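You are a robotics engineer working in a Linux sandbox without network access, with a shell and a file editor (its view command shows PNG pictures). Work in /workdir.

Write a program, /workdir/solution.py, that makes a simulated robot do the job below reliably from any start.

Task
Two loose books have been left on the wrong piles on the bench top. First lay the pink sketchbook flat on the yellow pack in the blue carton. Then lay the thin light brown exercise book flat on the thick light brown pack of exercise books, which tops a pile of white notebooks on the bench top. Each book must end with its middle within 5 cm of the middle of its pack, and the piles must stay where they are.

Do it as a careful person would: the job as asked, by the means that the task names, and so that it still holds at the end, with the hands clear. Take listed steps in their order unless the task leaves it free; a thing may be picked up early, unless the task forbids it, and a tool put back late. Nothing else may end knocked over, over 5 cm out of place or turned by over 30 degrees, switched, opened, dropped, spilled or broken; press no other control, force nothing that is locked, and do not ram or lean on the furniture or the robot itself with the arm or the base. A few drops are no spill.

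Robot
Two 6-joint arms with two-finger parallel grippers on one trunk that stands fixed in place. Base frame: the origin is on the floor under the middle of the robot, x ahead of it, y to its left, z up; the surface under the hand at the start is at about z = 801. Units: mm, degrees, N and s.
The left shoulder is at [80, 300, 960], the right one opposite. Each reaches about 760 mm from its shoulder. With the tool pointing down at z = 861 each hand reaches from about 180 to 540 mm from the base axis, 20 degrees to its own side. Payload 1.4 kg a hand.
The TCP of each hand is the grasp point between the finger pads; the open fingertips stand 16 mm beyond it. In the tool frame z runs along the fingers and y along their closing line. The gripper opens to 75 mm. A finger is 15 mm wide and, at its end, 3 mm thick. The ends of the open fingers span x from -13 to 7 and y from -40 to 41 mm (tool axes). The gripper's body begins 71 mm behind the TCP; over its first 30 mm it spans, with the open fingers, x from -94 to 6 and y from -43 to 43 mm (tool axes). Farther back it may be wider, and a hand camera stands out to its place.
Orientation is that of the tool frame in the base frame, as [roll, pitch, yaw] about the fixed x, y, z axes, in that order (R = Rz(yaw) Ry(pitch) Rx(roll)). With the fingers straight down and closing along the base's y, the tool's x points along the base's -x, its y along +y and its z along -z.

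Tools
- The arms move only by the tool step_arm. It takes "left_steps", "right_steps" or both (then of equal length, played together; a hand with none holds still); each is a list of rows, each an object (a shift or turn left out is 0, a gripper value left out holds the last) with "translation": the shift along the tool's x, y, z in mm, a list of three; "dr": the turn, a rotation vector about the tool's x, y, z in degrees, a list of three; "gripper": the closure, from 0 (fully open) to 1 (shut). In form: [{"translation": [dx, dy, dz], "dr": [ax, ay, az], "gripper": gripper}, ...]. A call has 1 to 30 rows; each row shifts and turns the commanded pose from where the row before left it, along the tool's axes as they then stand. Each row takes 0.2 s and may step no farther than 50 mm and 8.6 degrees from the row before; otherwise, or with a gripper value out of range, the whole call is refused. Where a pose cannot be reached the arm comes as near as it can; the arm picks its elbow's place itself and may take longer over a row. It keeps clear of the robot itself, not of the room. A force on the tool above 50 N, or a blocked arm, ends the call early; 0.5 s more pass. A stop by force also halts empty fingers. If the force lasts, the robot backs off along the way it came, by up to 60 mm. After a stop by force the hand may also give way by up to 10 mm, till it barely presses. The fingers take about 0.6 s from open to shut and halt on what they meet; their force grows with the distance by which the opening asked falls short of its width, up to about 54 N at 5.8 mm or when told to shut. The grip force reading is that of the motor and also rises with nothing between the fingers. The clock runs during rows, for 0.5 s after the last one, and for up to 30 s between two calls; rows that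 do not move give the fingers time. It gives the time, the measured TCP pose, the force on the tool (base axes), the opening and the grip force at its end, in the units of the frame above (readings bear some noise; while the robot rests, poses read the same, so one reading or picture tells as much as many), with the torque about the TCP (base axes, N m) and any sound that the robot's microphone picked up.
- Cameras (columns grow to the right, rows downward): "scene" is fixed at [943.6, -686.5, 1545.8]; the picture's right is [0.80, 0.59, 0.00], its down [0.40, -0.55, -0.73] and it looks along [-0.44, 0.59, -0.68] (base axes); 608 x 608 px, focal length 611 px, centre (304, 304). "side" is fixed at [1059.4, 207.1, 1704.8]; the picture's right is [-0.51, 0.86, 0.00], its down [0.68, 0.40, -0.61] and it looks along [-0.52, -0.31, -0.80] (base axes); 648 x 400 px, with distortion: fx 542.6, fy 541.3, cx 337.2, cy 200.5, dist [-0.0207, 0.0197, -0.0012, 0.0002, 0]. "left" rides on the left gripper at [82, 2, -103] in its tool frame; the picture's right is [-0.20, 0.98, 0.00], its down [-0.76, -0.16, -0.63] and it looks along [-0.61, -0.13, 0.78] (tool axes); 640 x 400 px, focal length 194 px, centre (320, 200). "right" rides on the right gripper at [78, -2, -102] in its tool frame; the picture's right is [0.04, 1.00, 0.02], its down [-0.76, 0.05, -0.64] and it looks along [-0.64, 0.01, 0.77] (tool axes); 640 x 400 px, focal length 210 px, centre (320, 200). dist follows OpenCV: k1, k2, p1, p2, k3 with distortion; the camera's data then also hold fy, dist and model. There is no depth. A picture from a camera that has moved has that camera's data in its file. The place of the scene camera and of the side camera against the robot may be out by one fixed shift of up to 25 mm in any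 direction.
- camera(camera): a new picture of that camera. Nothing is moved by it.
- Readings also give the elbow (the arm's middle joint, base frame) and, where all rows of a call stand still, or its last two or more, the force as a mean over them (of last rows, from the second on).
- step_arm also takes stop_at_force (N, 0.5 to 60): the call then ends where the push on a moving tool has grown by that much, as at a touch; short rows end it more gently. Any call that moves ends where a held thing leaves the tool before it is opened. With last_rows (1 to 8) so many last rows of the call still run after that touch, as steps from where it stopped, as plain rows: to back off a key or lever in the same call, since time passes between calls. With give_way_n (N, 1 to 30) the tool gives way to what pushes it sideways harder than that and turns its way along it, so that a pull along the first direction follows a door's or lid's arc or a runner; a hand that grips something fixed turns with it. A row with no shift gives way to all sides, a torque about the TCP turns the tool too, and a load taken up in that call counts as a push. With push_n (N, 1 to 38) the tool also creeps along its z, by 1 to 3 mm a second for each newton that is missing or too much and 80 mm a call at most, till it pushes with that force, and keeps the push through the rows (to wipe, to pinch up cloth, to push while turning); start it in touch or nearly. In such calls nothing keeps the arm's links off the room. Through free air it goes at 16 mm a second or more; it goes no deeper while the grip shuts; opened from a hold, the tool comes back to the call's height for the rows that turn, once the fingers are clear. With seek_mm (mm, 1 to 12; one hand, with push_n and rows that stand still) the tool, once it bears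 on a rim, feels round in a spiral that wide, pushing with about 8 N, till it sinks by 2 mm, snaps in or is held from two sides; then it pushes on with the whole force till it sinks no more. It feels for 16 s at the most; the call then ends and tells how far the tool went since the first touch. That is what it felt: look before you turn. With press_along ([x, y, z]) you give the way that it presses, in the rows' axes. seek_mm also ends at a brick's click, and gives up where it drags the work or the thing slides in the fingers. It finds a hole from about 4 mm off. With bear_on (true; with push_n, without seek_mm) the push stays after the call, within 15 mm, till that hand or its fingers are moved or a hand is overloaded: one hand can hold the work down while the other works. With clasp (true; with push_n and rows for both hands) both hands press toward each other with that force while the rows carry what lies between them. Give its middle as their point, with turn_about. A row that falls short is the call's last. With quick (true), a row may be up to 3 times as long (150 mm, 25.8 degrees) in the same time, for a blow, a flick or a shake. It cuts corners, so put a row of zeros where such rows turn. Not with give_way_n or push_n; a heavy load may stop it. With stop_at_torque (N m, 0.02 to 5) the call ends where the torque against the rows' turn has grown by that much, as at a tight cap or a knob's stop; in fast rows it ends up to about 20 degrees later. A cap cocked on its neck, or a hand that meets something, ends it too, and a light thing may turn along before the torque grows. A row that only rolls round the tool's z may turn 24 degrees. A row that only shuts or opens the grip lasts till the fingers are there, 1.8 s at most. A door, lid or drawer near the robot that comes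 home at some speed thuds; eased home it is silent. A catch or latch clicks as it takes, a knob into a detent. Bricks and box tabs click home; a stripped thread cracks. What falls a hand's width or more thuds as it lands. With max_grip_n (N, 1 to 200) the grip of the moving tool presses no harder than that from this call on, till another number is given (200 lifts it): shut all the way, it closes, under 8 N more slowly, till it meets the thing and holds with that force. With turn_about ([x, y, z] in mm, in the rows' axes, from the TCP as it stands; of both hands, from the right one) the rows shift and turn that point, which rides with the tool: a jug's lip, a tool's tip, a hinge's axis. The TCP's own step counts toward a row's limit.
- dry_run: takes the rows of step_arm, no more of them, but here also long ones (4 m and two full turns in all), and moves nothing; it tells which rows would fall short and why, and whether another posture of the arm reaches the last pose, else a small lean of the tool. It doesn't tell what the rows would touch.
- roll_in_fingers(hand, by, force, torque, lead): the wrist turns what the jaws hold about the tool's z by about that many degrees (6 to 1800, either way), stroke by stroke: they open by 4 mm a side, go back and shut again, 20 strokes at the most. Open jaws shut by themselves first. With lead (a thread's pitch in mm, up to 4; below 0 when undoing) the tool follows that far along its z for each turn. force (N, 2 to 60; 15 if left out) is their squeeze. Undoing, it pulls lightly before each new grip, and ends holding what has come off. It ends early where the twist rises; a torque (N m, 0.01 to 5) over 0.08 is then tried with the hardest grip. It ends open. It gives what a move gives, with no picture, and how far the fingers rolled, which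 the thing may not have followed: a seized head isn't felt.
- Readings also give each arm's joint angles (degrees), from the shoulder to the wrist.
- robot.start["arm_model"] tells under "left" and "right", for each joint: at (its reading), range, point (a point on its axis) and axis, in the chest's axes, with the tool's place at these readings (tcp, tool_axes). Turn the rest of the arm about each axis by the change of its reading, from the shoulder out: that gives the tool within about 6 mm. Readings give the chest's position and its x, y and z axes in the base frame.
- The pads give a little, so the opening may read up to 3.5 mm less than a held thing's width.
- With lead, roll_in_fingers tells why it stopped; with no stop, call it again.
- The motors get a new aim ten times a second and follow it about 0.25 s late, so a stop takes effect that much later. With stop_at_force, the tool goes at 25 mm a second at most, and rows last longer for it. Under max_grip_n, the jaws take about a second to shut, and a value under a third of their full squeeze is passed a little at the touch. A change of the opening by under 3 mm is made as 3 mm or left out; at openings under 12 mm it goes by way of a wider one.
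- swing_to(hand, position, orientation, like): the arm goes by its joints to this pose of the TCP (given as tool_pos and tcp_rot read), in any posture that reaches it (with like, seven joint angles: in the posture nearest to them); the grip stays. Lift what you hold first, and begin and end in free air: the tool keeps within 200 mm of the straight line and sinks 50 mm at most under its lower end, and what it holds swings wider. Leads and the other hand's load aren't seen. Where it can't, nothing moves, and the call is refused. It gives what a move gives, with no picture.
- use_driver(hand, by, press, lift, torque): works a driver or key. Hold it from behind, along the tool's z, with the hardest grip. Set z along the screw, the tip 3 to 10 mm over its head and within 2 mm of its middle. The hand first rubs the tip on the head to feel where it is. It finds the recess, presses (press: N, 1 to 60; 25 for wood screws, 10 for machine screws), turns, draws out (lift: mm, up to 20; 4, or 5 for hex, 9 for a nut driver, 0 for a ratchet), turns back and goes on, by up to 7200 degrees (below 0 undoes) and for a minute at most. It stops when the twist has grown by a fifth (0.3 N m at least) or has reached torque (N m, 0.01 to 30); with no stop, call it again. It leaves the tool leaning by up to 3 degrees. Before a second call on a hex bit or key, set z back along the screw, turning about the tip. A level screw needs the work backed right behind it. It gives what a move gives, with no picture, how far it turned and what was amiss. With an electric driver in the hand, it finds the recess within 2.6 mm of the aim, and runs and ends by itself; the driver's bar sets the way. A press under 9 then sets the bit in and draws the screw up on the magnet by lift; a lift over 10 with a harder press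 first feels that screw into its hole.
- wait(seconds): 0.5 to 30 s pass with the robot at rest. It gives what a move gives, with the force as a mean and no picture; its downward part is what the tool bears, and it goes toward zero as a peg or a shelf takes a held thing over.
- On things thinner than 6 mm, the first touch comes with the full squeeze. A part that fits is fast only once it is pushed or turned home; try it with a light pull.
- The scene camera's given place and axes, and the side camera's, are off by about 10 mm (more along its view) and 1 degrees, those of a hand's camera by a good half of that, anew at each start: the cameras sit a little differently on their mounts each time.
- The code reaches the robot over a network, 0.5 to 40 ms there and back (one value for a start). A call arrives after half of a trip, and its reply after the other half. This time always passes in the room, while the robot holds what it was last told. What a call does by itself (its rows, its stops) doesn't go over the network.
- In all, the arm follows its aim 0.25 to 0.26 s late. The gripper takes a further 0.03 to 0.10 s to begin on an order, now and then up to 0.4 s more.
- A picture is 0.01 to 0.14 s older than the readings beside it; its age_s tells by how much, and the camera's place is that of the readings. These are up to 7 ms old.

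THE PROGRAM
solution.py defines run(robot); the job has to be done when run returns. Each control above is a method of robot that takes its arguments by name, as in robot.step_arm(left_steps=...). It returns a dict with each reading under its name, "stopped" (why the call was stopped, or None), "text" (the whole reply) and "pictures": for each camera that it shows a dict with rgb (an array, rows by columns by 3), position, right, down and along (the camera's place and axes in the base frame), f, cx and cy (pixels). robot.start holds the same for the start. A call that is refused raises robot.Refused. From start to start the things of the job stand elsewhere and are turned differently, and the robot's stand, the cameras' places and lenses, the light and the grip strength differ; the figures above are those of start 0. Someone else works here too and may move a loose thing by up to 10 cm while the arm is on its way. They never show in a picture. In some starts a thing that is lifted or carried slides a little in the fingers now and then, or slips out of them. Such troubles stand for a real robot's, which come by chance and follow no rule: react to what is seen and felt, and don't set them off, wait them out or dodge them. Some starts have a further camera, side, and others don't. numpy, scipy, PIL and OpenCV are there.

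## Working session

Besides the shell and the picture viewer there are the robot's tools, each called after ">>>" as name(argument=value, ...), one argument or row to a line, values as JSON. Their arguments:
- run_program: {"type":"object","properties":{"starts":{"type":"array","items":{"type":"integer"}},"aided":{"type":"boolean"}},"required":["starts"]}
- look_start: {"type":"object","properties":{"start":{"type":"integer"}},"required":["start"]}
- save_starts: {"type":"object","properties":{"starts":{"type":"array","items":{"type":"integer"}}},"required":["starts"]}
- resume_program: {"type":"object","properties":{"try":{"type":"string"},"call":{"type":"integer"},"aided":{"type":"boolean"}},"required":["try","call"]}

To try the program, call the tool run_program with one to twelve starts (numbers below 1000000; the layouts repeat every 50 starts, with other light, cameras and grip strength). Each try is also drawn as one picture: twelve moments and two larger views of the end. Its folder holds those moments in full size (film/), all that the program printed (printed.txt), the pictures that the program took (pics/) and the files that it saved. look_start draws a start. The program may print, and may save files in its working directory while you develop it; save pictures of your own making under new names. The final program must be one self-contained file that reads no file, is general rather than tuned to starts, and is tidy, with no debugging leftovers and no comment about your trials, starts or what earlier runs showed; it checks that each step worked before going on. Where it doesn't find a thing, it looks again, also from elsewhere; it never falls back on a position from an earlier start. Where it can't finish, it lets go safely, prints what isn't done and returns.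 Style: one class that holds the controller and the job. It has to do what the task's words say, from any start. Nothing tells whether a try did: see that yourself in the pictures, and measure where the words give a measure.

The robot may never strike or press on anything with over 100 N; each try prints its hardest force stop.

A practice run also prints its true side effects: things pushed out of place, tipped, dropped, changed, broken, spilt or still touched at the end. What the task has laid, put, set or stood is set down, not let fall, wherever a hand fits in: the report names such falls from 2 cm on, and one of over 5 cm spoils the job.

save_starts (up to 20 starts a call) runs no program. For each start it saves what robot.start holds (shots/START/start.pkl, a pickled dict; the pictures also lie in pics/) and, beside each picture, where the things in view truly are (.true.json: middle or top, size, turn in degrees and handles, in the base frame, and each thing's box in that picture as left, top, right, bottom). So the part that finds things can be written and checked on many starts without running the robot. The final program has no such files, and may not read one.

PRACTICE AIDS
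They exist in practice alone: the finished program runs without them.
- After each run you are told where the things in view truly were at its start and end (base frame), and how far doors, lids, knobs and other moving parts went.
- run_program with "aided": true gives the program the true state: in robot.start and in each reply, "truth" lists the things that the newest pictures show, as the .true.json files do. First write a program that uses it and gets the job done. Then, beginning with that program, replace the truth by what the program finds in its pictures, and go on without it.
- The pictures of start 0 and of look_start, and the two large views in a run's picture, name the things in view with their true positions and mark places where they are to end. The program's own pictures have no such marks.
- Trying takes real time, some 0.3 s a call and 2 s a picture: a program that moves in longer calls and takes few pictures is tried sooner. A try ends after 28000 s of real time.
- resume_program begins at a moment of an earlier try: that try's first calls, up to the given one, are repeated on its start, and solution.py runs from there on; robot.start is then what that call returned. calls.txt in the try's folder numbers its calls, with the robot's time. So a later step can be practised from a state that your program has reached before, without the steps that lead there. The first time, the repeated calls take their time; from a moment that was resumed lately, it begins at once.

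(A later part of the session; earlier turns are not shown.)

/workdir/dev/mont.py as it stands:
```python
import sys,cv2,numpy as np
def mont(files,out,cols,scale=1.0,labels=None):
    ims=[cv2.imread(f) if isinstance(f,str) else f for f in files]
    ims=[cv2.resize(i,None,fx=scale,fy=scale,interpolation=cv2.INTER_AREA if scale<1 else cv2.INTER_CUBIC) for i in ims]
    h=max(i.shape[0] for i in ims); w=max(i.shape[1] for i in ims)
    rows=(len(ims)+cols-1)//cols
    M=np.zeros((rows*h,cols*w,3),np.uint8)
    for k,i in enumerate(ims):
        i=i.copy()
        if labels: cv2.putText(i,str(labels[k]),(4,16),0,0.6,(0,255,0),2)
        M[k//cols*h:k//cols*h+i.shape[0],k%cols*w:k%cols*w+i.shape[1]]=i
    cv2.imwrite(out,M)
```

View /workdir/dev/m.png

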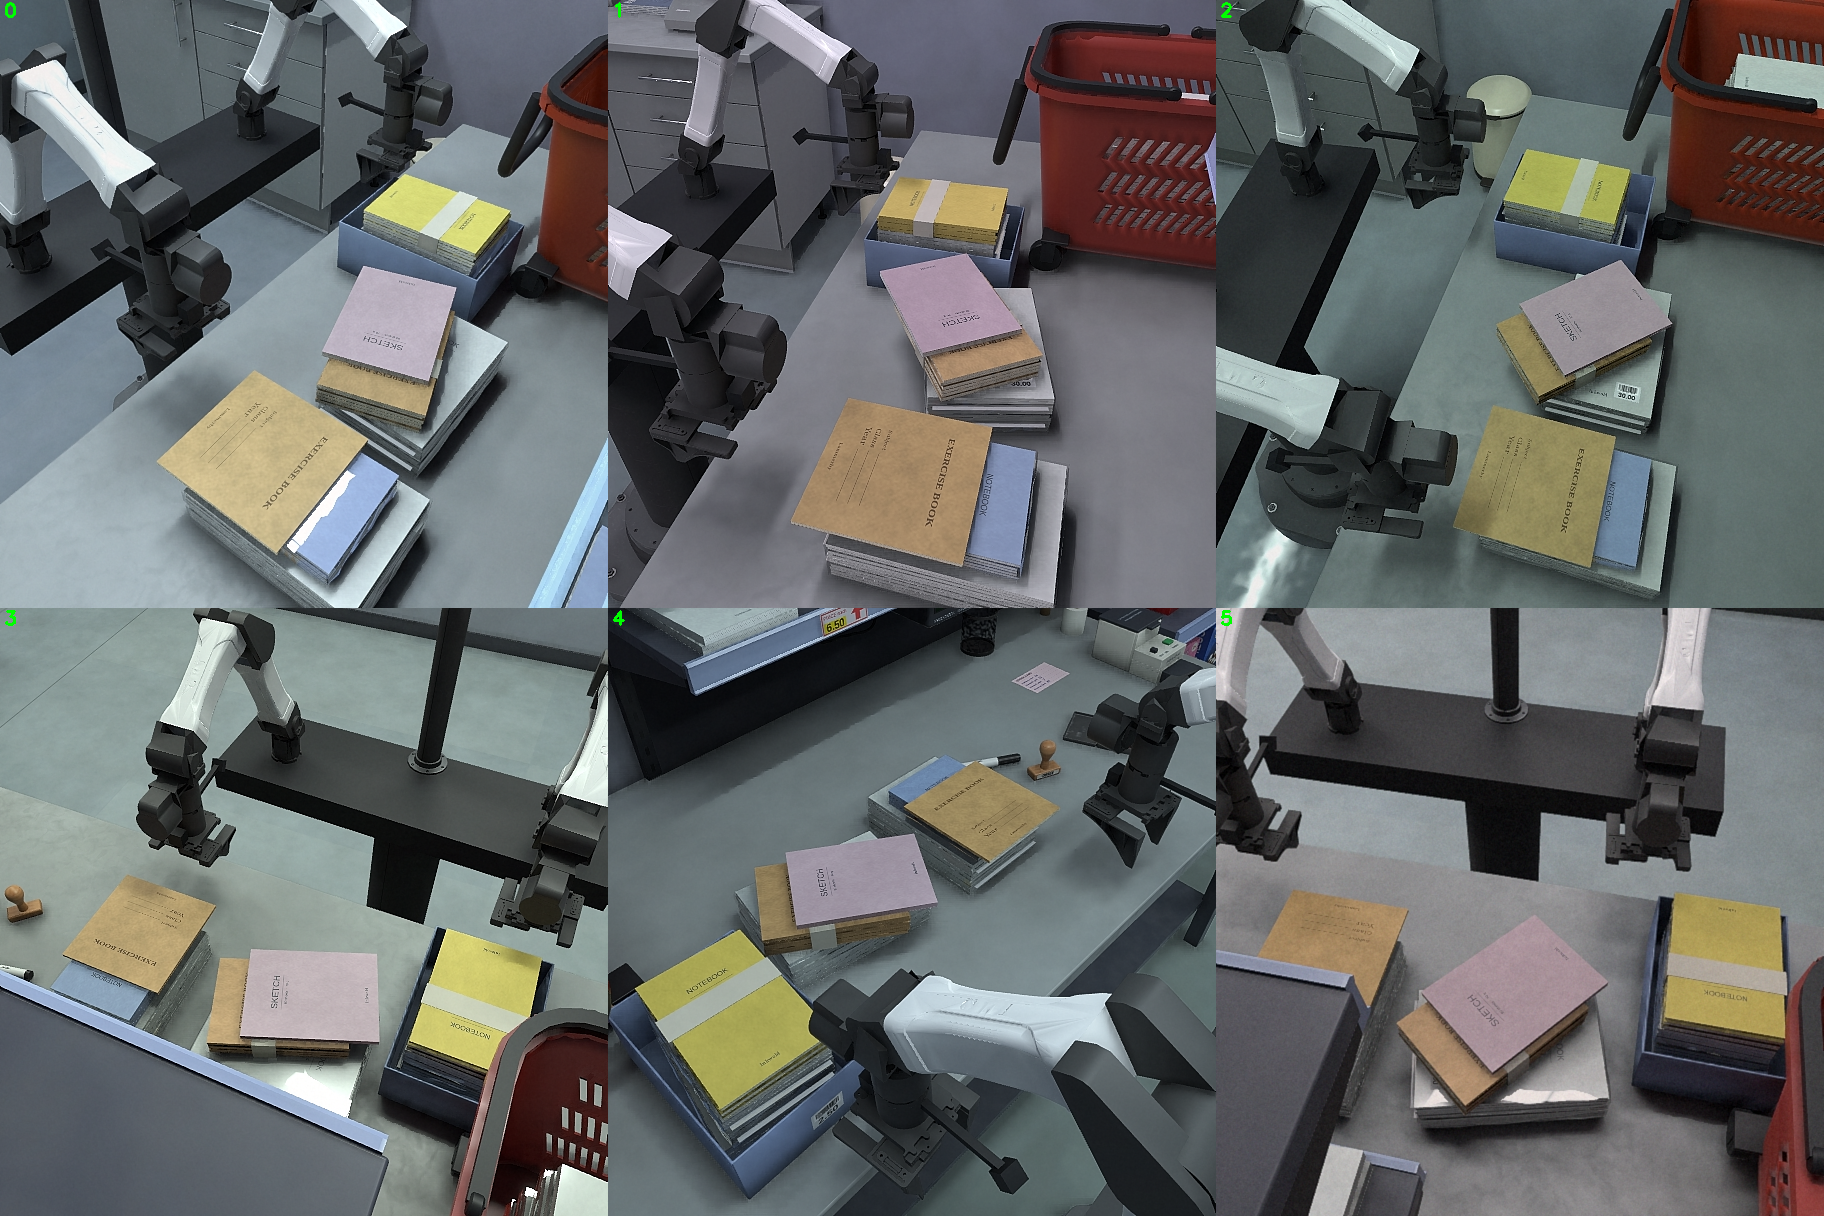

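View /workdir/dev/m2.png

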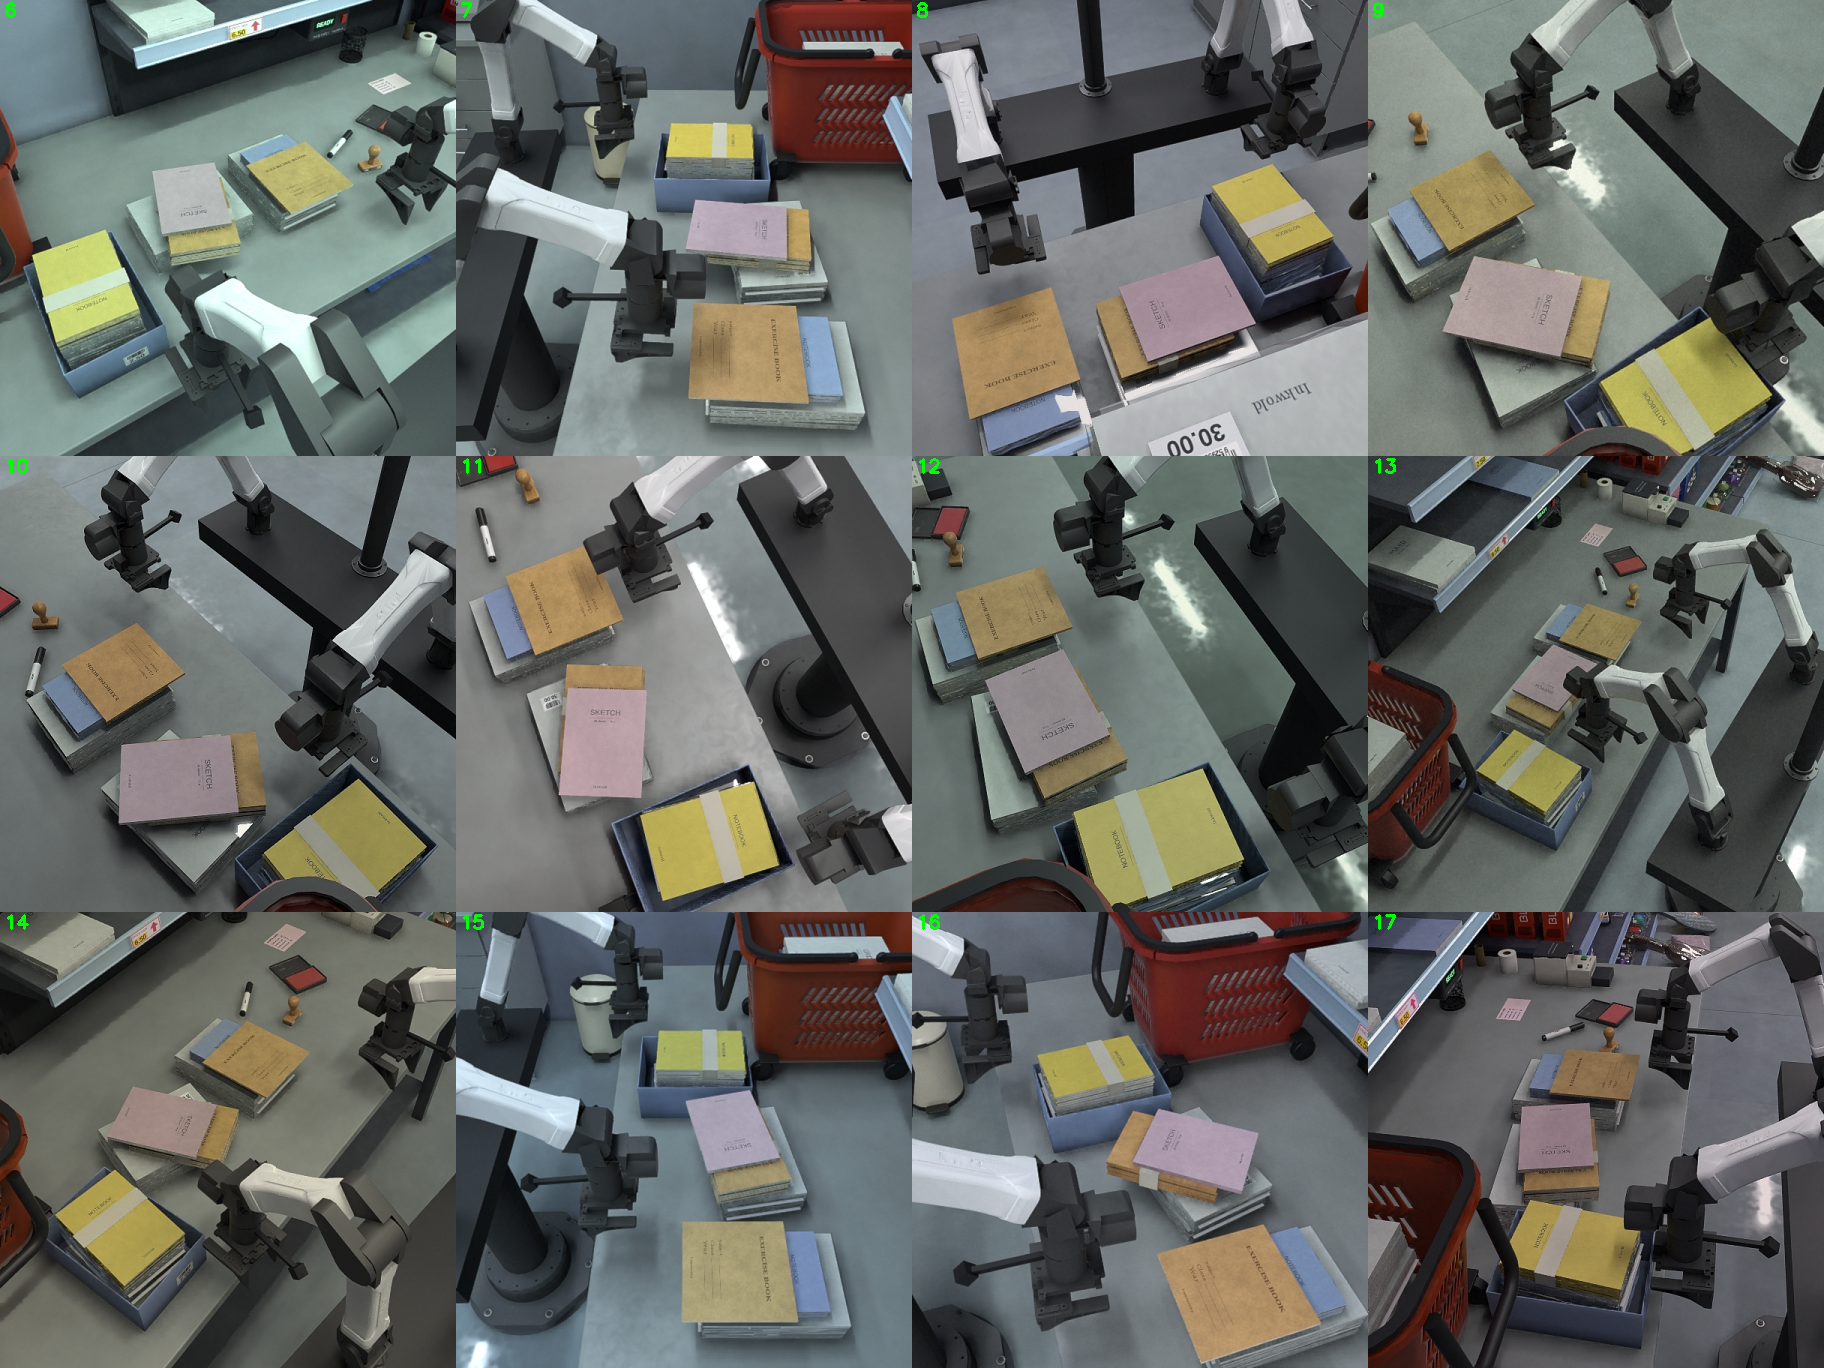

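```bash
cd /workdir; python3 -c "
import json,os,pickle,numpy as np
for i in range(40):
    t=json.load(open(f'shots/{i}/pics/000_scene.true.json'))['things']
    s=pickle.load(open(f'shots/{i}/start.pkl','rb'))
    sk=t[0];pk=t[3]
    d=np.array(sk['centre'][:2])-pk['centre'][:2]
    w=[x for x in t if x['name']=='notebook pack of five']
    w=min(w,key=lambda x:np.linalg.norm(np.array(x['centre'][:2])-pk['centre'][:2]))
    c=[x for x in t if x['name']=='display carton'][0]
    h=[x for x in t if 'handle' in x['name']]
    print(i,'dir %.0f len %.0f'%(np.degrees(np.arctan2(d[1],d[0])),np.linalg.norm(d)),'white',w['centre'],w['yaw'],'cart',c['centre'],c['yaw'],'cam',s['pictures']['scene']['position'].round(),round(s['pictures']['scene']['f']),s['pictures']['side']['position'].round(),s['pictures']['side']['rgb'].shape[:2],s['pictures']['side'].get('model'),s['left_tool_pos'][2])
names=set()
for i in range(40):
  for c in ['scene','side','left','right']:
    for x in json.load(open(f'shots/{i}/pics/000_{c}.true.json'))['things']: names.add(x['name'])
print(names)
"
```

```text
0 dir 117 len 46 white [727.0, -104.0, 854.0] -2.0 cart [598.0, 171.0, 854.0] -90.0 cam [ 944. -686. 1546.] 611 [1059.  207. 1705.] (400, 648) radial 885.2
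1 dir 134 len 46 white [724.0, -30.0, 861.0] 14.0 cart [612.0, 225.0, 859.0] -90.0 cam [ 807. -731. 1497.] 618 [ -70. -617. 1870.] (400, 648) radial 889.1
2 dir 48 len 46 white [708.0, 18.0, 847.0] -7.0 cart [620.0, 302.0, 849.0] -97.0 cam [ 656. -504. 1687.] 572 [ 226.  473. 1687.] (400, 648) radial 884.6
3 dir 124 len 46 white [692.0, 14.0, 857.0] 5.0 cart [551.0, 262.0, 857.0] -88.0 cam [1017.  215. 1695.] 588 [ 108. -506. 1578.] (400, 648) radial 885.0
4 dir -114 len 46 white [704.0, -200.0, 843.0] -93.0 cart [600.0, 350.0, 844.0] -93.0 cam [ 144.  529. 1595.] 679 [1016.  466. 1597.] (400, 648) radial 884.4
5 dir 152 len 45 white [670.0, 157.0, 844.0] 15.0 cart [540.0, 425.0, 843.0] -90.0 cam [1078.  266. 1688.] 679 [ 182.  537. 1686.] (400, 648) radial 884.6
6 dir -12 len 45 white [697.0, -146.0, 857.0] -94.0 cart [607.0, 407.0, 856.0] -94.0 cam [  54.  457. 1645.] 609 [ 922.  597. 1646.] (400, 648) radial 885.1
7 dir 180 len 46 white [711.0, -58.0, 850.0] 2.0 cart [598.0, 207.0, 852.0] -95.0 cam [ 523. -731. 1589.] 624 [ 544.  923. 1754.] (400, 648) radial 884.1
8 dir 103 len 45 white [694.0, -57.0, 848.0] 2.0 cart [556.0, 204.0, 847.0] -88.0 cam [1043. -254. 1703.] 681 [ 912. -905. 1822.] (400, 648) radial 884.0
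9 dir -34 len 46 white [660.0, 16.0, 855.0] -5.0 cart [519.0, 267.0, 857.0] -87.0 cam [ 765.  414. 1720.] 716 [ 171. 1312. 1845.] (400, 648) radial 884.7
10 dir -23 len 46 white [694.0, 198.0, 847.0] 7.0 cart [564.0, 451.0, 848.0] -91.0 cam [ 864.  581. 1740.] 700 [ 411.  871. 2014.] (400, 648) radial 885.3
11 dir 74 len 46 white [684.0, -63.0, 848.0] -4.0 cart [571.0, 215.0, 850.0] -92.0 cam [ 557.  157. 1878.] 710 [ 730. -516. 1748.] (400, 648) radial 884.9
12 dir -75 len 47 white [697.0, -37.0, 849.0] -6.0 cart [576.0, 235.0, 850.0] -90.0 cam [ 682.  452. 1710.] 704 [  89.  816. 1756.] (400, 648) radial 884.1
13 dir -79 len 46 white [661.0, 155.0, 850.0] 4.0 cart [515.0, 418.0, 850.0] -85.0 cam [-100. 1052. 2194.] 835 [ 844.  597. 1656.] (400, 648) radial 884.6
14 dir 38 len 46 white [700.0, 190.0, 855.0] -11.0 cart [549.0, 440.0, 855.0] -83.0 cam [ -39.  691. 1978.] 835 [ 821. -420. 1717.] (400, 648) radial 885.3
15 dir 112 len 45 white [723.0, -140.0, 851.0] 8.0 cart [609.0, 121.0, 852.0] -91.0 cam [ 576. -754. 1651.] 615 [  570. -1297.  2169.] (400, 648) radial 885.0
16 dir -22 len 46 white [719.0, -52.0, 808.0] 15.0 cart [581.0, 188.0, 841.0] -86.0 cam [ 435. -709. 1637.] 728 [ 902.  376. 1748.] (400, 648) radial 885.6
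17 dir -66 len 46 white [669.0, 47.0, 820.0] 4.0 cart [543.0, 300.0, 854.0] -90.0 cam [ 364.  948. 1773.] 835 [ 676. -898. 1773.] (400, 648) radial 886.0
18 dir 91 len 46 white [743.0, 32.0, 856.0] -8.0 cart [654.0, 303.0, 854.0] -97.0 cam [ 250.  100. 1823.] 611 [ 854. -396. 1718.] (400, 648) radial 888.3
19 dir 52 len 46 white [759.0, -283.0, 847.0] -90.0 cart [628.0, 262.0, 849.0] -90.0 cam [ 710. -638. 1584.] 595 [  87. -736. 1815.] (400, 648) radial 885.0
20 dir 63 len 46 white [760.0, -273.0, 849.0] -87.0 cart [600.0, 264.0, 849.0] -87.0 cam [  64.  523. 1473.] 639 [ 566. -669. 1592.] (400, 648) radial 885.1
21 dir 23 len 46 white [676.0, -44.0, 858.0] -1.0 cart [551.0, 216.0, 856.0] -91.0 cam [ 114. -750. 1960.] 835 [ 349.  676. 1465.] (400, 648) radial 884.9
22 dir 47 len 45 white [766.0, -248.0, 851.0] -85.0 cart [591.0, 284.0, 849.0] -85.0 cam [ 425. -615. 1598.] 685 [ 957. -630. 1992.] (400, 648) radial 885.1
23 dir 13 len 46 white [697.0, -239.0, 857.0] -93.0 cart [597.0, 312.0, 858.0] -93.0 cam [ 275.  581. 1615.] 684 [ 603. -628. 1552.] (400, 648) radial 884.8
24 dir 33 len 46 white [745.0, -267.0, 854.0] -87.0 cart [591.0, 272.0, 856.0] -87.0 cam [ 378.  682. 1500.] 735 [ 970. -505. 1611.] (400, 648) radial 884.6
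25 dir -8 len 45 white [725.0, -81.0, 855.0] 13.0 cart [624.0, 185.0, 854.0] -94.0 cam [ 105. -776. 1917.] 835 [ 936.  413. 1666.] (400, 648) radial 886.1
26 dir 127 len 46 white [683.0, 148.0, 862.0] 5.0 cart [528.0, 400.0, 863.0] -87.0 cam [ 328.   10. 1878.] 611 [ 977. -368. 1619.] (400, 648) radial 885.3
27 dir 6 len 46 white [684.0, 143.0, 853.0] 13.0 cart [598.0, 411.0, 854.0] -97.0 cam [ 524.  830. 1438.] 736 [ 790. -572. 1498.] (400, 648) radial 884.2
28 dir -127 len 45 white [634.0, -72.0, 812.0] 2.0 cart [536.0, 199.0, 847.0] -95.0 cam [ 118.  497. 1560.] 614 [ 876.  488. 1564.] (400, 648) radial 885.3
29 dir -123 len 46 white [700.0, -17.0, 853.0] 4.0 cart [568.0, 245.0, 853.0] -87.0 cam [ 437.  504. 1708.] 640 [ -33.  800. 2288.] (400, 648) radial 886.9
30 dir -175 len 45 white [738.0, 72.0, 855.0] -15.0 cart [602.0, 347.0, 856.0] -87.0 cam [ 748.  650. 1650.] 766 [ 911. -464. 1649.] (400, 648) radial 885.2
31 dir -24 len 46 white [632.0, -65.0, 848.0] -3.0 cart [524.0, 221.0, 848.0] -96.0 cam [ 543.  497. 1666.] 689 [1017.   96. 1668.] (400, 648) radial 885.7
32 dir 56 len 46 white [658.0, -98.0, 844.0] -16.0 cart [549.0, 192.0, 845.0] -94.0 cam [ 797. -705. 1577.] 612 [ 241.  548. 1576.] (400, 648) radial 884.9
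33 dir 166 len 45 white [591.0, -260.0, 862.0] -85.0 cart [417.0, 272.0, 862.0] -85.0 cam [ 985.  258. 1711.] 637 [  76. -696. 1969.] (400, 648) radial 1034.7
34 dir -136 len 46 white [694.0, 82.0, 855.0] 13.0 cart [573.0, 339.0, 857.0] -90.0 cam [ 225.  578. 1626.] 671 [ 732.  875. 1896.] (400, 648) radial 885.1
35 dir 27 len 46 white [723.0, 15.0, 853.0] -18.0 cart [636.0, 301.0, 852.0] -97.0 cam [ 257.  489. 1648.] 660 [ 940. -462. 1618.] (400, 648) radial 885.2
36 dir 130 len 45 white [822.0, -267.0, 844.0] -86.0 cart [655.0, 268.0, 846.0] -86.0 cam [ 112. -813. 1748.] 808 [ 771. -677. 1537.] (400, 648) radial 887.0
37 dir 57 len 45 white [730.0, -190.0, 855.0] -89.0 cart [587.0, 352.0, 857.0] -89.0 cam [ 892. -328. 1726.] 617 [ 106.  632. 2004.] (400, 648) radial 884.9
38 dir 11 len 46 white [697.0, 15.0, 855.0] -4.0 cart [569.0, 288.0, 853.0] -93.0 cam [-205.  850. 2166.] 835 [ 144.  455. 1633.] (400, 648) radial 887.7
39 dir 134 len 46 white [647.0, -57.0, 846.0] 9.0 cart [543.0, 208.0, 845.0] -97.0 cam [ 678.   14. 1867.] 590 [ 572. -662. 1637.] (400, 648) radial 885.6
{'bench basket front handle', 'bench basket front left wheel', 'exercise book', 'marker pen', 'display carton', 'small notebook pack of five', 'bench basket pull handle', 'notebook pack of five', 'rubber stamp', 'exercise book pack of six', 'ink pad', 'sketchbook', 'bench basket front right wheel'}
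```

```bash
cd /workdir; cat > dev/base.py <<'E'
import pickle, time
import numpy as np, cv2
from scipy.spatial.transform import Rotation as Rot

def rot(axis, deg):
    return Rot.from_rotvec(np.radians(deg)*np.asarray(axis,float)).as_matrix()
X,Y,Z=np.eye(3)
def tool_axes(heading,pitch,roll):
    """heading about z; pitch below level; roll 0 = camera below, +90 = camera to the left"""
    level=np.array([[0,0,1.],[0,1,0],[-1,0,0]])
    return rot(Z,heading)@rot(Y,pitch)@level@rot(Z,roll)

class Dev:
    def __init__(s,robot):
        s.r=robot; s.last=robot.start; s.log=[]
        s.cmd={h:s.pose(h) for h in('left','right')}
        s.truth={}
        s.note(robot.start,'start')
    def pose(s,h):
        return np.array(s.last[h+'_tool_pos']),Rot.from_euler('xyz',s.last[h+'_tcp_rot'],degrees=True).as_matrix()
    def note(s,r,tag):
        if 'left_tool_pos' in r: s.last=r
        s.log.append((tag,r,dict(s.cmd)))
        if r.get('truth'): s.tr=r['truth']
    def move(s,h,p,R=None,grip=None,mm=30,deg=7,hold=0,**kw):
        p0,R0=s.cmd[h]; p=np.array(p,float)
        if R is None: R=R0
        rv=Rot.from_matrix(R0.T@R).as_rotvec(degrees=True)
        n=int(max(1,np.ceil(np.linalg.norm(p-p0)/mm),np.ceil(np.linalg.norm(rv)/deg)))
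        rows=[];Rk=R0
        for k in range(n):
            row={'translation':(Rk.T@(p-p0)/n).tolist(),'dr':(rv/n).tolist()}
            if grip is not None: row['gripper']=grip
            rows.append(row);Rk=Rk@Rot.from_rotvec(rv/n,degrees=True).as_matrix()
        rows+=[{'translation':[0,0,0]}]*hold
        s.cmd[h]=(p,R)
        for k in range(0,len(rows),30):
            r=s.r.step_arm(**{h+'_steps':rows[k:k+30]},**kw)
            s.note(r,'move')
            if r['stopped']: break
        s.show(h)
        return r
    def show(s,h):
        pm,Rm=s.pose(h);p,R=s.cmd[h];r=s.last
        print(h,'t',r['clock'],'cmd',p.round(),'err',(pm-p).round(1),Rot.from_matrix(Rm@R.T).as_rotvec(degrees=True).round(1),'F',r[h+'_ft_force'],'T',r[h+'_ft_torque'],'gap',r[h+'_finger_gap'],r[h+'_finger_force'],'q',r[h+'_joint angles'],r['stopped'])
    def pic(s,c):
        r=s.r.camera(camera=c); s.note(r,'pic'); return r
    def save(s):
        pickle.dump(s.log,open('log.pkl','wb'))
E
cat dev/base.py > solution.py; cat >> solution.py <<'E'
def run(robot):
    d=Dev(robot)
    print(type(robot.start['truth']), str(robot.start['truth'])[:600])
    try:
        r=d.move('left',[397,300,1050]); print(r['text']); print(r.keys(), r['pictures'].keys())
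        d.move('left',[397,300,1050])
        d.move('left',[397,300,1050])
        d.move('left',[450,100,1080],tool_axes(-25,45,90))
        r=d.pic('left'); print(r['text'],r.keys())
        d.move('left',[480,0,1030],tool_axes(-25,25,90))
        d.pic('left');d.pic('scene')
        d.move('left',[520,-60,960],tool_axes(-15,12,90))
        d.pic('left');d.pic('scene');d.pic('side')
        d.move('left',[520,-60,920],tool_axes(-15,12,90),grip=0.5)
        d.pic('left')
        d.move('left',[520,-60,960],tool_axes(-15,12,90),grip=1)
        d.pic('left')
        d.move('left',[450,200,1080],tool_axes(-25,45,90),grip=0)
        d.move('right',[397,-300,1050])
        d.move('right',[450,-350,1080],tool_axes(0,45,90))
        d.pic('right')
        d.move('right',[500,-374,980],tool_axes(0,12,90))
        d.pic('right')
        d.move('right',[520,-374,910],tool_axes(0,12,90))
        d.pic('right');d.pic('scene');d.pic('side')
    finally:
        d.save()
E
```

```text
(no output)
```

>>> run_program(
  starts=[0],
  aided=true,
)

```text
start 0: the program ran to its end; ended at 23 s after 26 calls; force stops 0; side effects: none; picture: runs/003_start0/film.png
truly, at the start (base frame, mm): sketchbook middle [675.0, -92.0, 916.0], turned -164.0 degrees; small notebook pack of five middle [613.0, 156.0, 934.0], turned -89.0 degrees; exercise book middle [663.0, -374.0, 904.0], turned -90.0 degrees; exercise book pack of six middle [696.0, -133.0, 891.0], turned -164.0 degrees; display carton middle [598.0, 171.0, 854.0], turned -90.0 degrees; small notebook pack of five middle [613.0, 156.0, 900.0], turned -90.0 degrees; small notebook pack of five middle [616.0, 156.0, 862.0], turned -89.0 degrees; bench basket pull handle middle [676.0, 366.0,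 1027.0], turned to -0.0 degrees (shut 0.0, open 140.0); small notebook pack of five middle [708.0, -374.0, 886.0], turned -90.0 degrees; notebook pack of five middle [728.0, -374.0, 854.0], turned -90.0 degrees; notebook pack of five middle [728.0, -374.0, 819.0], turned -90.0 degrees; notebook pack of five middle [727.0, -104.0, 854.0], turned -2.0 degrees; notebook pack of five middle [727.0, -104.0, 819.0], turned -2.0 degrees; bench basket front left wheel middle [780.0, 218.0, 832.0], turned to 0.0 degrees (shut 0.0, open 360.0)
truly, at the end (base frame, mm): sketchbook middle [675.0, -92.0, 916.0], turned -164.0 degrees; small notebook pack of five middle [613.0, 156.0, 934.0], turned -89.0 degrees; exercise book middle [663.0, -374.0, 904.0], turned -90.0 degrees; exercise book pack of six middle [696.0, -133.0, 891.0], turned -164.0 degrees; small notebook pack of five middle [708.0, -374.0, 886.0], turned -90.0 degrees; notebook pack of five middle [728.0, -374.0, 854.0], turned -90.0 degrees; small notebook pack of five middle [613.0, 156.0, 900.0], turned -90.0 degrees; notebook pack of five middle [728.0, -374.0, 819.0], turned -90.0 degrees; small notebook pack of five middle [616.0, 156.0, 862.0], turned -89.0 degrees; display carton middle [598.0, 171.0, 854.0], turned -90.0 degrees; bench basket pull handle middle [676.0, 366.0, 1027.0], turned to -0.0 degrees (shut 0.0, open 140.0); notebook pack of five middle [727.0, -104.0, 854.0], turned -2.0 degrees; notebook pack of five middle [727.0, -104.0, 819.0], turned -2.0 degrees; rubber stamp middle [729.0, -690.0, 840.0], turned -116.0 degrees; bench basket front left wheel middle [780.0, 218.0, 832.0], turned to 0.0 degrees (shut 0.0, open 360.0); bench basket front handle middle [777.0, 366.0, 1163.0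], turned to -0.0 degrees (shut 0.0, open 92.0)
truly, parts that move: bench basket pull handle turns from 0 (shut) to 140 (open) degrees: -0 at the start, -0 to -0 on the way, -0 at the end; bench basket front left wheel turns from 0 (shut) to 360 (open) degrees: 0 at the start, 0 to 0 on the way, 0 at the end; bench basket front handle turns from 0 (shut) to 92 (open) degrees: -0 at the start, -0 to -0 on the way, -0 at the end
 'right_tool_pos', 'right_tcp_rot', 'right_ft_force', 'right_ft_torque', 'right_finger_gap', 'right_finger_force', 'right_joint angles', 'right_elbow', "left joints allow a turn about the tool's z of", 'chest position', 'chest axes', 'truth', 'pictures']) dict_keys([])
left t 2.3 cmd [ 397.  300. 1050.] err [ -2.3   0.8 -40.8] [0. 0. 0.] F [-3.8, 0.3, -3.3] T [-0.02, -0.04, 0.04] gap 74.9 0.1 q [-0.3, 25.0, 0.0, 67.3, 87.7, 89.6, -0.3] None
left t 3.1 cmd [ 397.  300. 1050.] err [ -2.3   0.8 -40.8] [0. 0. 0.] F [-3.7, 0.1, -2.8] T [-0.03, -0.03, 0.01] gap 74.9 0.0 q [-0.3, 25.0, 0.0, 67.3, 87.7, 89.6, -0.3] None
left t 7.2 cmd [ 450.  100. 1080.] err [  1.4   0.4 -43.7] [0.1 0.2 0.6] F [3.0, -1.1, 2.6] T [0.03, 0.07, 0.04] gap 74.9 0.1 q [35.7, 1.0, 0.0, 106.5, 28.2, 97.9, -82.0] None
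taken dict_keys(['stopped', 'text', 'taken', 'truth', 'pictures'])
left t 8.6 cmd [ 480.    0. 1030.] err [  2.9  -0.7 -33.3] [-0.8 -0.4 -0.2] F [-1.7, 3.4, 1.9] T [0.02, 0.11, -0.03] gap 74.9 0.0 q [45.8, 16.1, 0.0, 115.1, -15.5, 108.5, -80.7] None
left t 10.2 cmd [520. -60. 960.] err [ -0.8  -0.6 -39.7] [-0.3 -0.   0. ] F [-1.3, -0.5, 2.8] T [0.03, 0.11, 0.08] gap 74.9 0.1 q [51.1, 45.2, 0.0, 101.6, -42.3, 125.2, -81.2] None
left t 11.2 cmd [520. -60. 920.] err [ -2.   -0.3 -39.9] [ 0.1  0.1 -0.1] F [-2.1, 2.7, 3.4] T [0.07, 0.07, -0.01] gap 38.1 0.1 q [51.3, 51.3, 0.0, 101.6, -48.0, 125.3, -81.3] None
left t 12.2 cmd [520. -60. 960.] err [ -0.8  -0.6 -47.7] [ 0.   0.1 -0.1] F [3.2, -3.5, -3.9] T [-0.08, -0.04, -0.03] gap 0.0 41.7 q [51.2, 46.4, 0.0, 101.6, -43.2, 125.2, -81.3] None
left t 14.8 cmd [ 450.  200. 1080.] err [ -1.5   0.7 -47.9] [0.3 0.2 0.2] F [3.0, -2.5, -0.3] T [-0.04, -0.06, 0.11] gap 74.9 0.0 q [19.0, -9.7, 0.0, 117.4, 27.9, 86.0, -94.3] None
right t 16.4 cmd [ 397. -300. 1050.] err [ -1.7  -0.4 -40.9] [ 0.  -0.1  0. ] F [-3.9, -0.3, -1.9] T [0.01, 0.01, 0.0] gap 74.9 0.0 q [-0.2, 25.1, 0.0, 67.2, 87.6, 89.6, -0.2] None
right t 19.9 cmd [ 450. -350. 1080.] err [ -1.    1.1 -43.7] [0.1 0.2 0.6] F [2.9, -0.9, 1.9] T [0.0, 0.04, 0.05] gap 74.9 0.1 q [-19.1, -7.5, 0.0, 114.3, 30.2, 76.2, 75.8] None
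right t 21.5 cmd [ 500. -374.  980.] err [ -1.5   0.9 -38.8] [-0.6 -0.7 -0.3] F [1.3, 0.8, 3.6] T [-0.02, 0.13, -0.02] gap 74.9 0.1 q [-22.8, 18.5, 0.0, 146.1, -62.5, 68.0, 84.8] None
right t 22.7 cmd [ 520. -374.  910.] err [ -1.5   0.9 -40.5] [-0.2 -0.1  0. ] F [-2.2, -0.5, 3.8] T [0.01, 0.12, 0.06] gap 74.9 0.2 q [-21.6, 38.9, 0.0, 141.1, -77.2, 68.9, 85.1] None
```

```bash
cd /workdir; ls runs/003_start0 runs/003_start0/pics; head -c 2600 runs/003_start0/printed.txt; head -5 runs/003_start0/calls.txt | cut -c1-300; python3 -c "
import sys,glob;sys.path.insert(0,'dev')
from mont import *
f=sorted(glob.glob('runs/003_start0/pics/*left.png')+glob.glob('runs/003_start0/pics/*right.png'))
f=[x for x in f if '/000' not in x]
mont(f,'dev/m.png',3,1,[x[-13:] for x in f])
f=sorted(glob.glob('runs/003_start0/pics/*scene.png')+glob.glob('runs/003_start0/pics/*side.png'))
f=[x for x in f if '/000' not in x]
mont(f,'dev/m2.png',2,1,[x[-13:] for x in f])
"
```

```text
runs/003_start0:
calls.txt
film
film.png
log.pkl
pics
printed.txt
solution.py

runs/003_start0/pics:
000_left.json
000_left.png
000_right.json
000_right.png
000_scene.json
000_scene.png
000_side.json
000_side.png
006_left.json
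006_left.png
008_left.json
008_left.png
009_scene.json
009_scene.png
011_left.json
011_left.png
012_scene.json
012_scene.png
013_side.json
013_side.png
015_left.json
015_left.png
017_left.json
017_left.png
022_right.json
022_right.png
025_right.json
025_right.png
027_right.json
027_right.png
028_scene.json
028_scene.png
029_side.json
029_side.png
<class 'list'> [{'name': 'sketchbook', 'centre': [675.0, -92.0, 916.0], 'size': [150.0, 200.0, 9.0], 'yaw': -164.0, 'tilt': 0, 'foot_top_z': [911.0, 920.0]}, {'name': 'small notebook pack of five', 'centre': [613.0, 156.0, 934.0], 'size': [150.0, 210.0, 30.0], 'yaw': -89.0, 'tilt': 0, 'foot_top_z': [919.0, 949.0]}, {'name': 'exercise book', 'centre': [663.0, -374.0, 904.0], 'size': [181.0, 186.0, 6.0], 'yaw': -90.0, 'tilt': 0, 'foot_top_z': [901.0, 907.0]}, {'name': 'exercise book pack of six', 'centre': [696.0, -133.0, 891.0], 'size': [150.0, 210.0, 40.0], 'yaw': -164.0, 'tilt': 0, 'foot_top_z': [871.0, 911
left t 1.6 cmd [ 397.  300. 1050.] err [ -2.3   0.5 -40.8] [0. 0. 0.] F [-4.1, 0.0, -4.1] T [0.01, -0.04, -0.01] gap 74.9 0.0 q [-0.3, 25.0, 0.0, 67.3, 87.7, 89.6, -0.3] None
clock: 1.6
left_tool_pos: [394.7, 300.5, 1009.2]
left_tcp_rot: [-179.6, 0.0, 180.0]
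left_ft_force: [-4.1, 0.0, -4.1]
left_ft_torque: [0.01, -0.04, -0.01]
left_finger_gap: 74.9
left_finger_force: 0.0
left_joint angles: [-0.3, 25.0, 0.0, 67.3, 87.7, 89.6, -0.3]
left_elbow: [192.0, 301.1, 1199.1]
left hand out of reach, approached as far as the arm can: row 5 (row 5: joint 4 at its end (1 is at the shoulder); short by 14.0 mm and 0.0 degrees)
right_tool_pos: [396.6, -300.6, 884.4]
right_tcp_rot: [179.6, 0.0, -180.0]
right_ft_force: [0.4, -0.2, -0.5]
right_ft_torque: [-0.03, 0.0, -0.02]
right_finger_gap: 74.9
right_finger_force: 0.0
right_joint angles: [-0.3, 26.7, 0.0, 93.4, 59.9, 89.6, -0.2]
right_elbow: [198.9, -300.9, 1196.0]
left joints allow a turn about the tool's z of: [120.0, -120.0]
chest position: [0.1, -0.0, 960.0]
chest axes: [[1.0, 0.0, 0.0], [0.0, 1.0, 0.0], [0.0, 0.0, 1.0]]
dict_keys(['stopped', 'text', 'clock', 'left_tool_pos', 'left_tcp_rot', 'left_ft_force', 'left_ft_torque', 'left_finger_gap', 'left_finger_force', 'left_joint angles', 'left_elbow', 'left hand out of reach, approached as far as the arm can', 'right_tool_pos', 'right_tcp_rot', 'right_ft_force', 'right_ft_torque', 'right_finger_gap', 'right_finger_force', 'right_joint angles', 'right_elbow', "left joints allow a turn about the tool's z of", 'chest position', 'chest axes', 'truth', 'pictures']) dict_keys([])
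left t 2.3 cmd [ 397.  300. 1050.] err [ -2.3   0.8 -40.8] [0. 0. 0.] F [-3.8, 0.3, -3.3] T [-0.02, -0.04, 0.04] gap 74.9 0.1 q [-0.3, 25.0, 0.0, 67.3, 87.7, 89.6, -0.3] None
left t 3.1 cmd [ 397.  300. 1050.] err [ -2.3   0.8 -40.8] [0. 0. 0.] F [-3.7, 0.1, -2.8] T [-0.03, -0.03, 0.01] gap 74.9 0.0 q [-0.3, 25.0, 0.0, 67.3, 87.7, 89.6, -0.3] None
left t 7.2 cmd [ 450.  100. 1080.] err [  1.4   01 1.6 s step_arm
2 2.3 s step_arm
3 3.1 s step_arm
4 7.2 s step_arm
5 7.3 s camera
```

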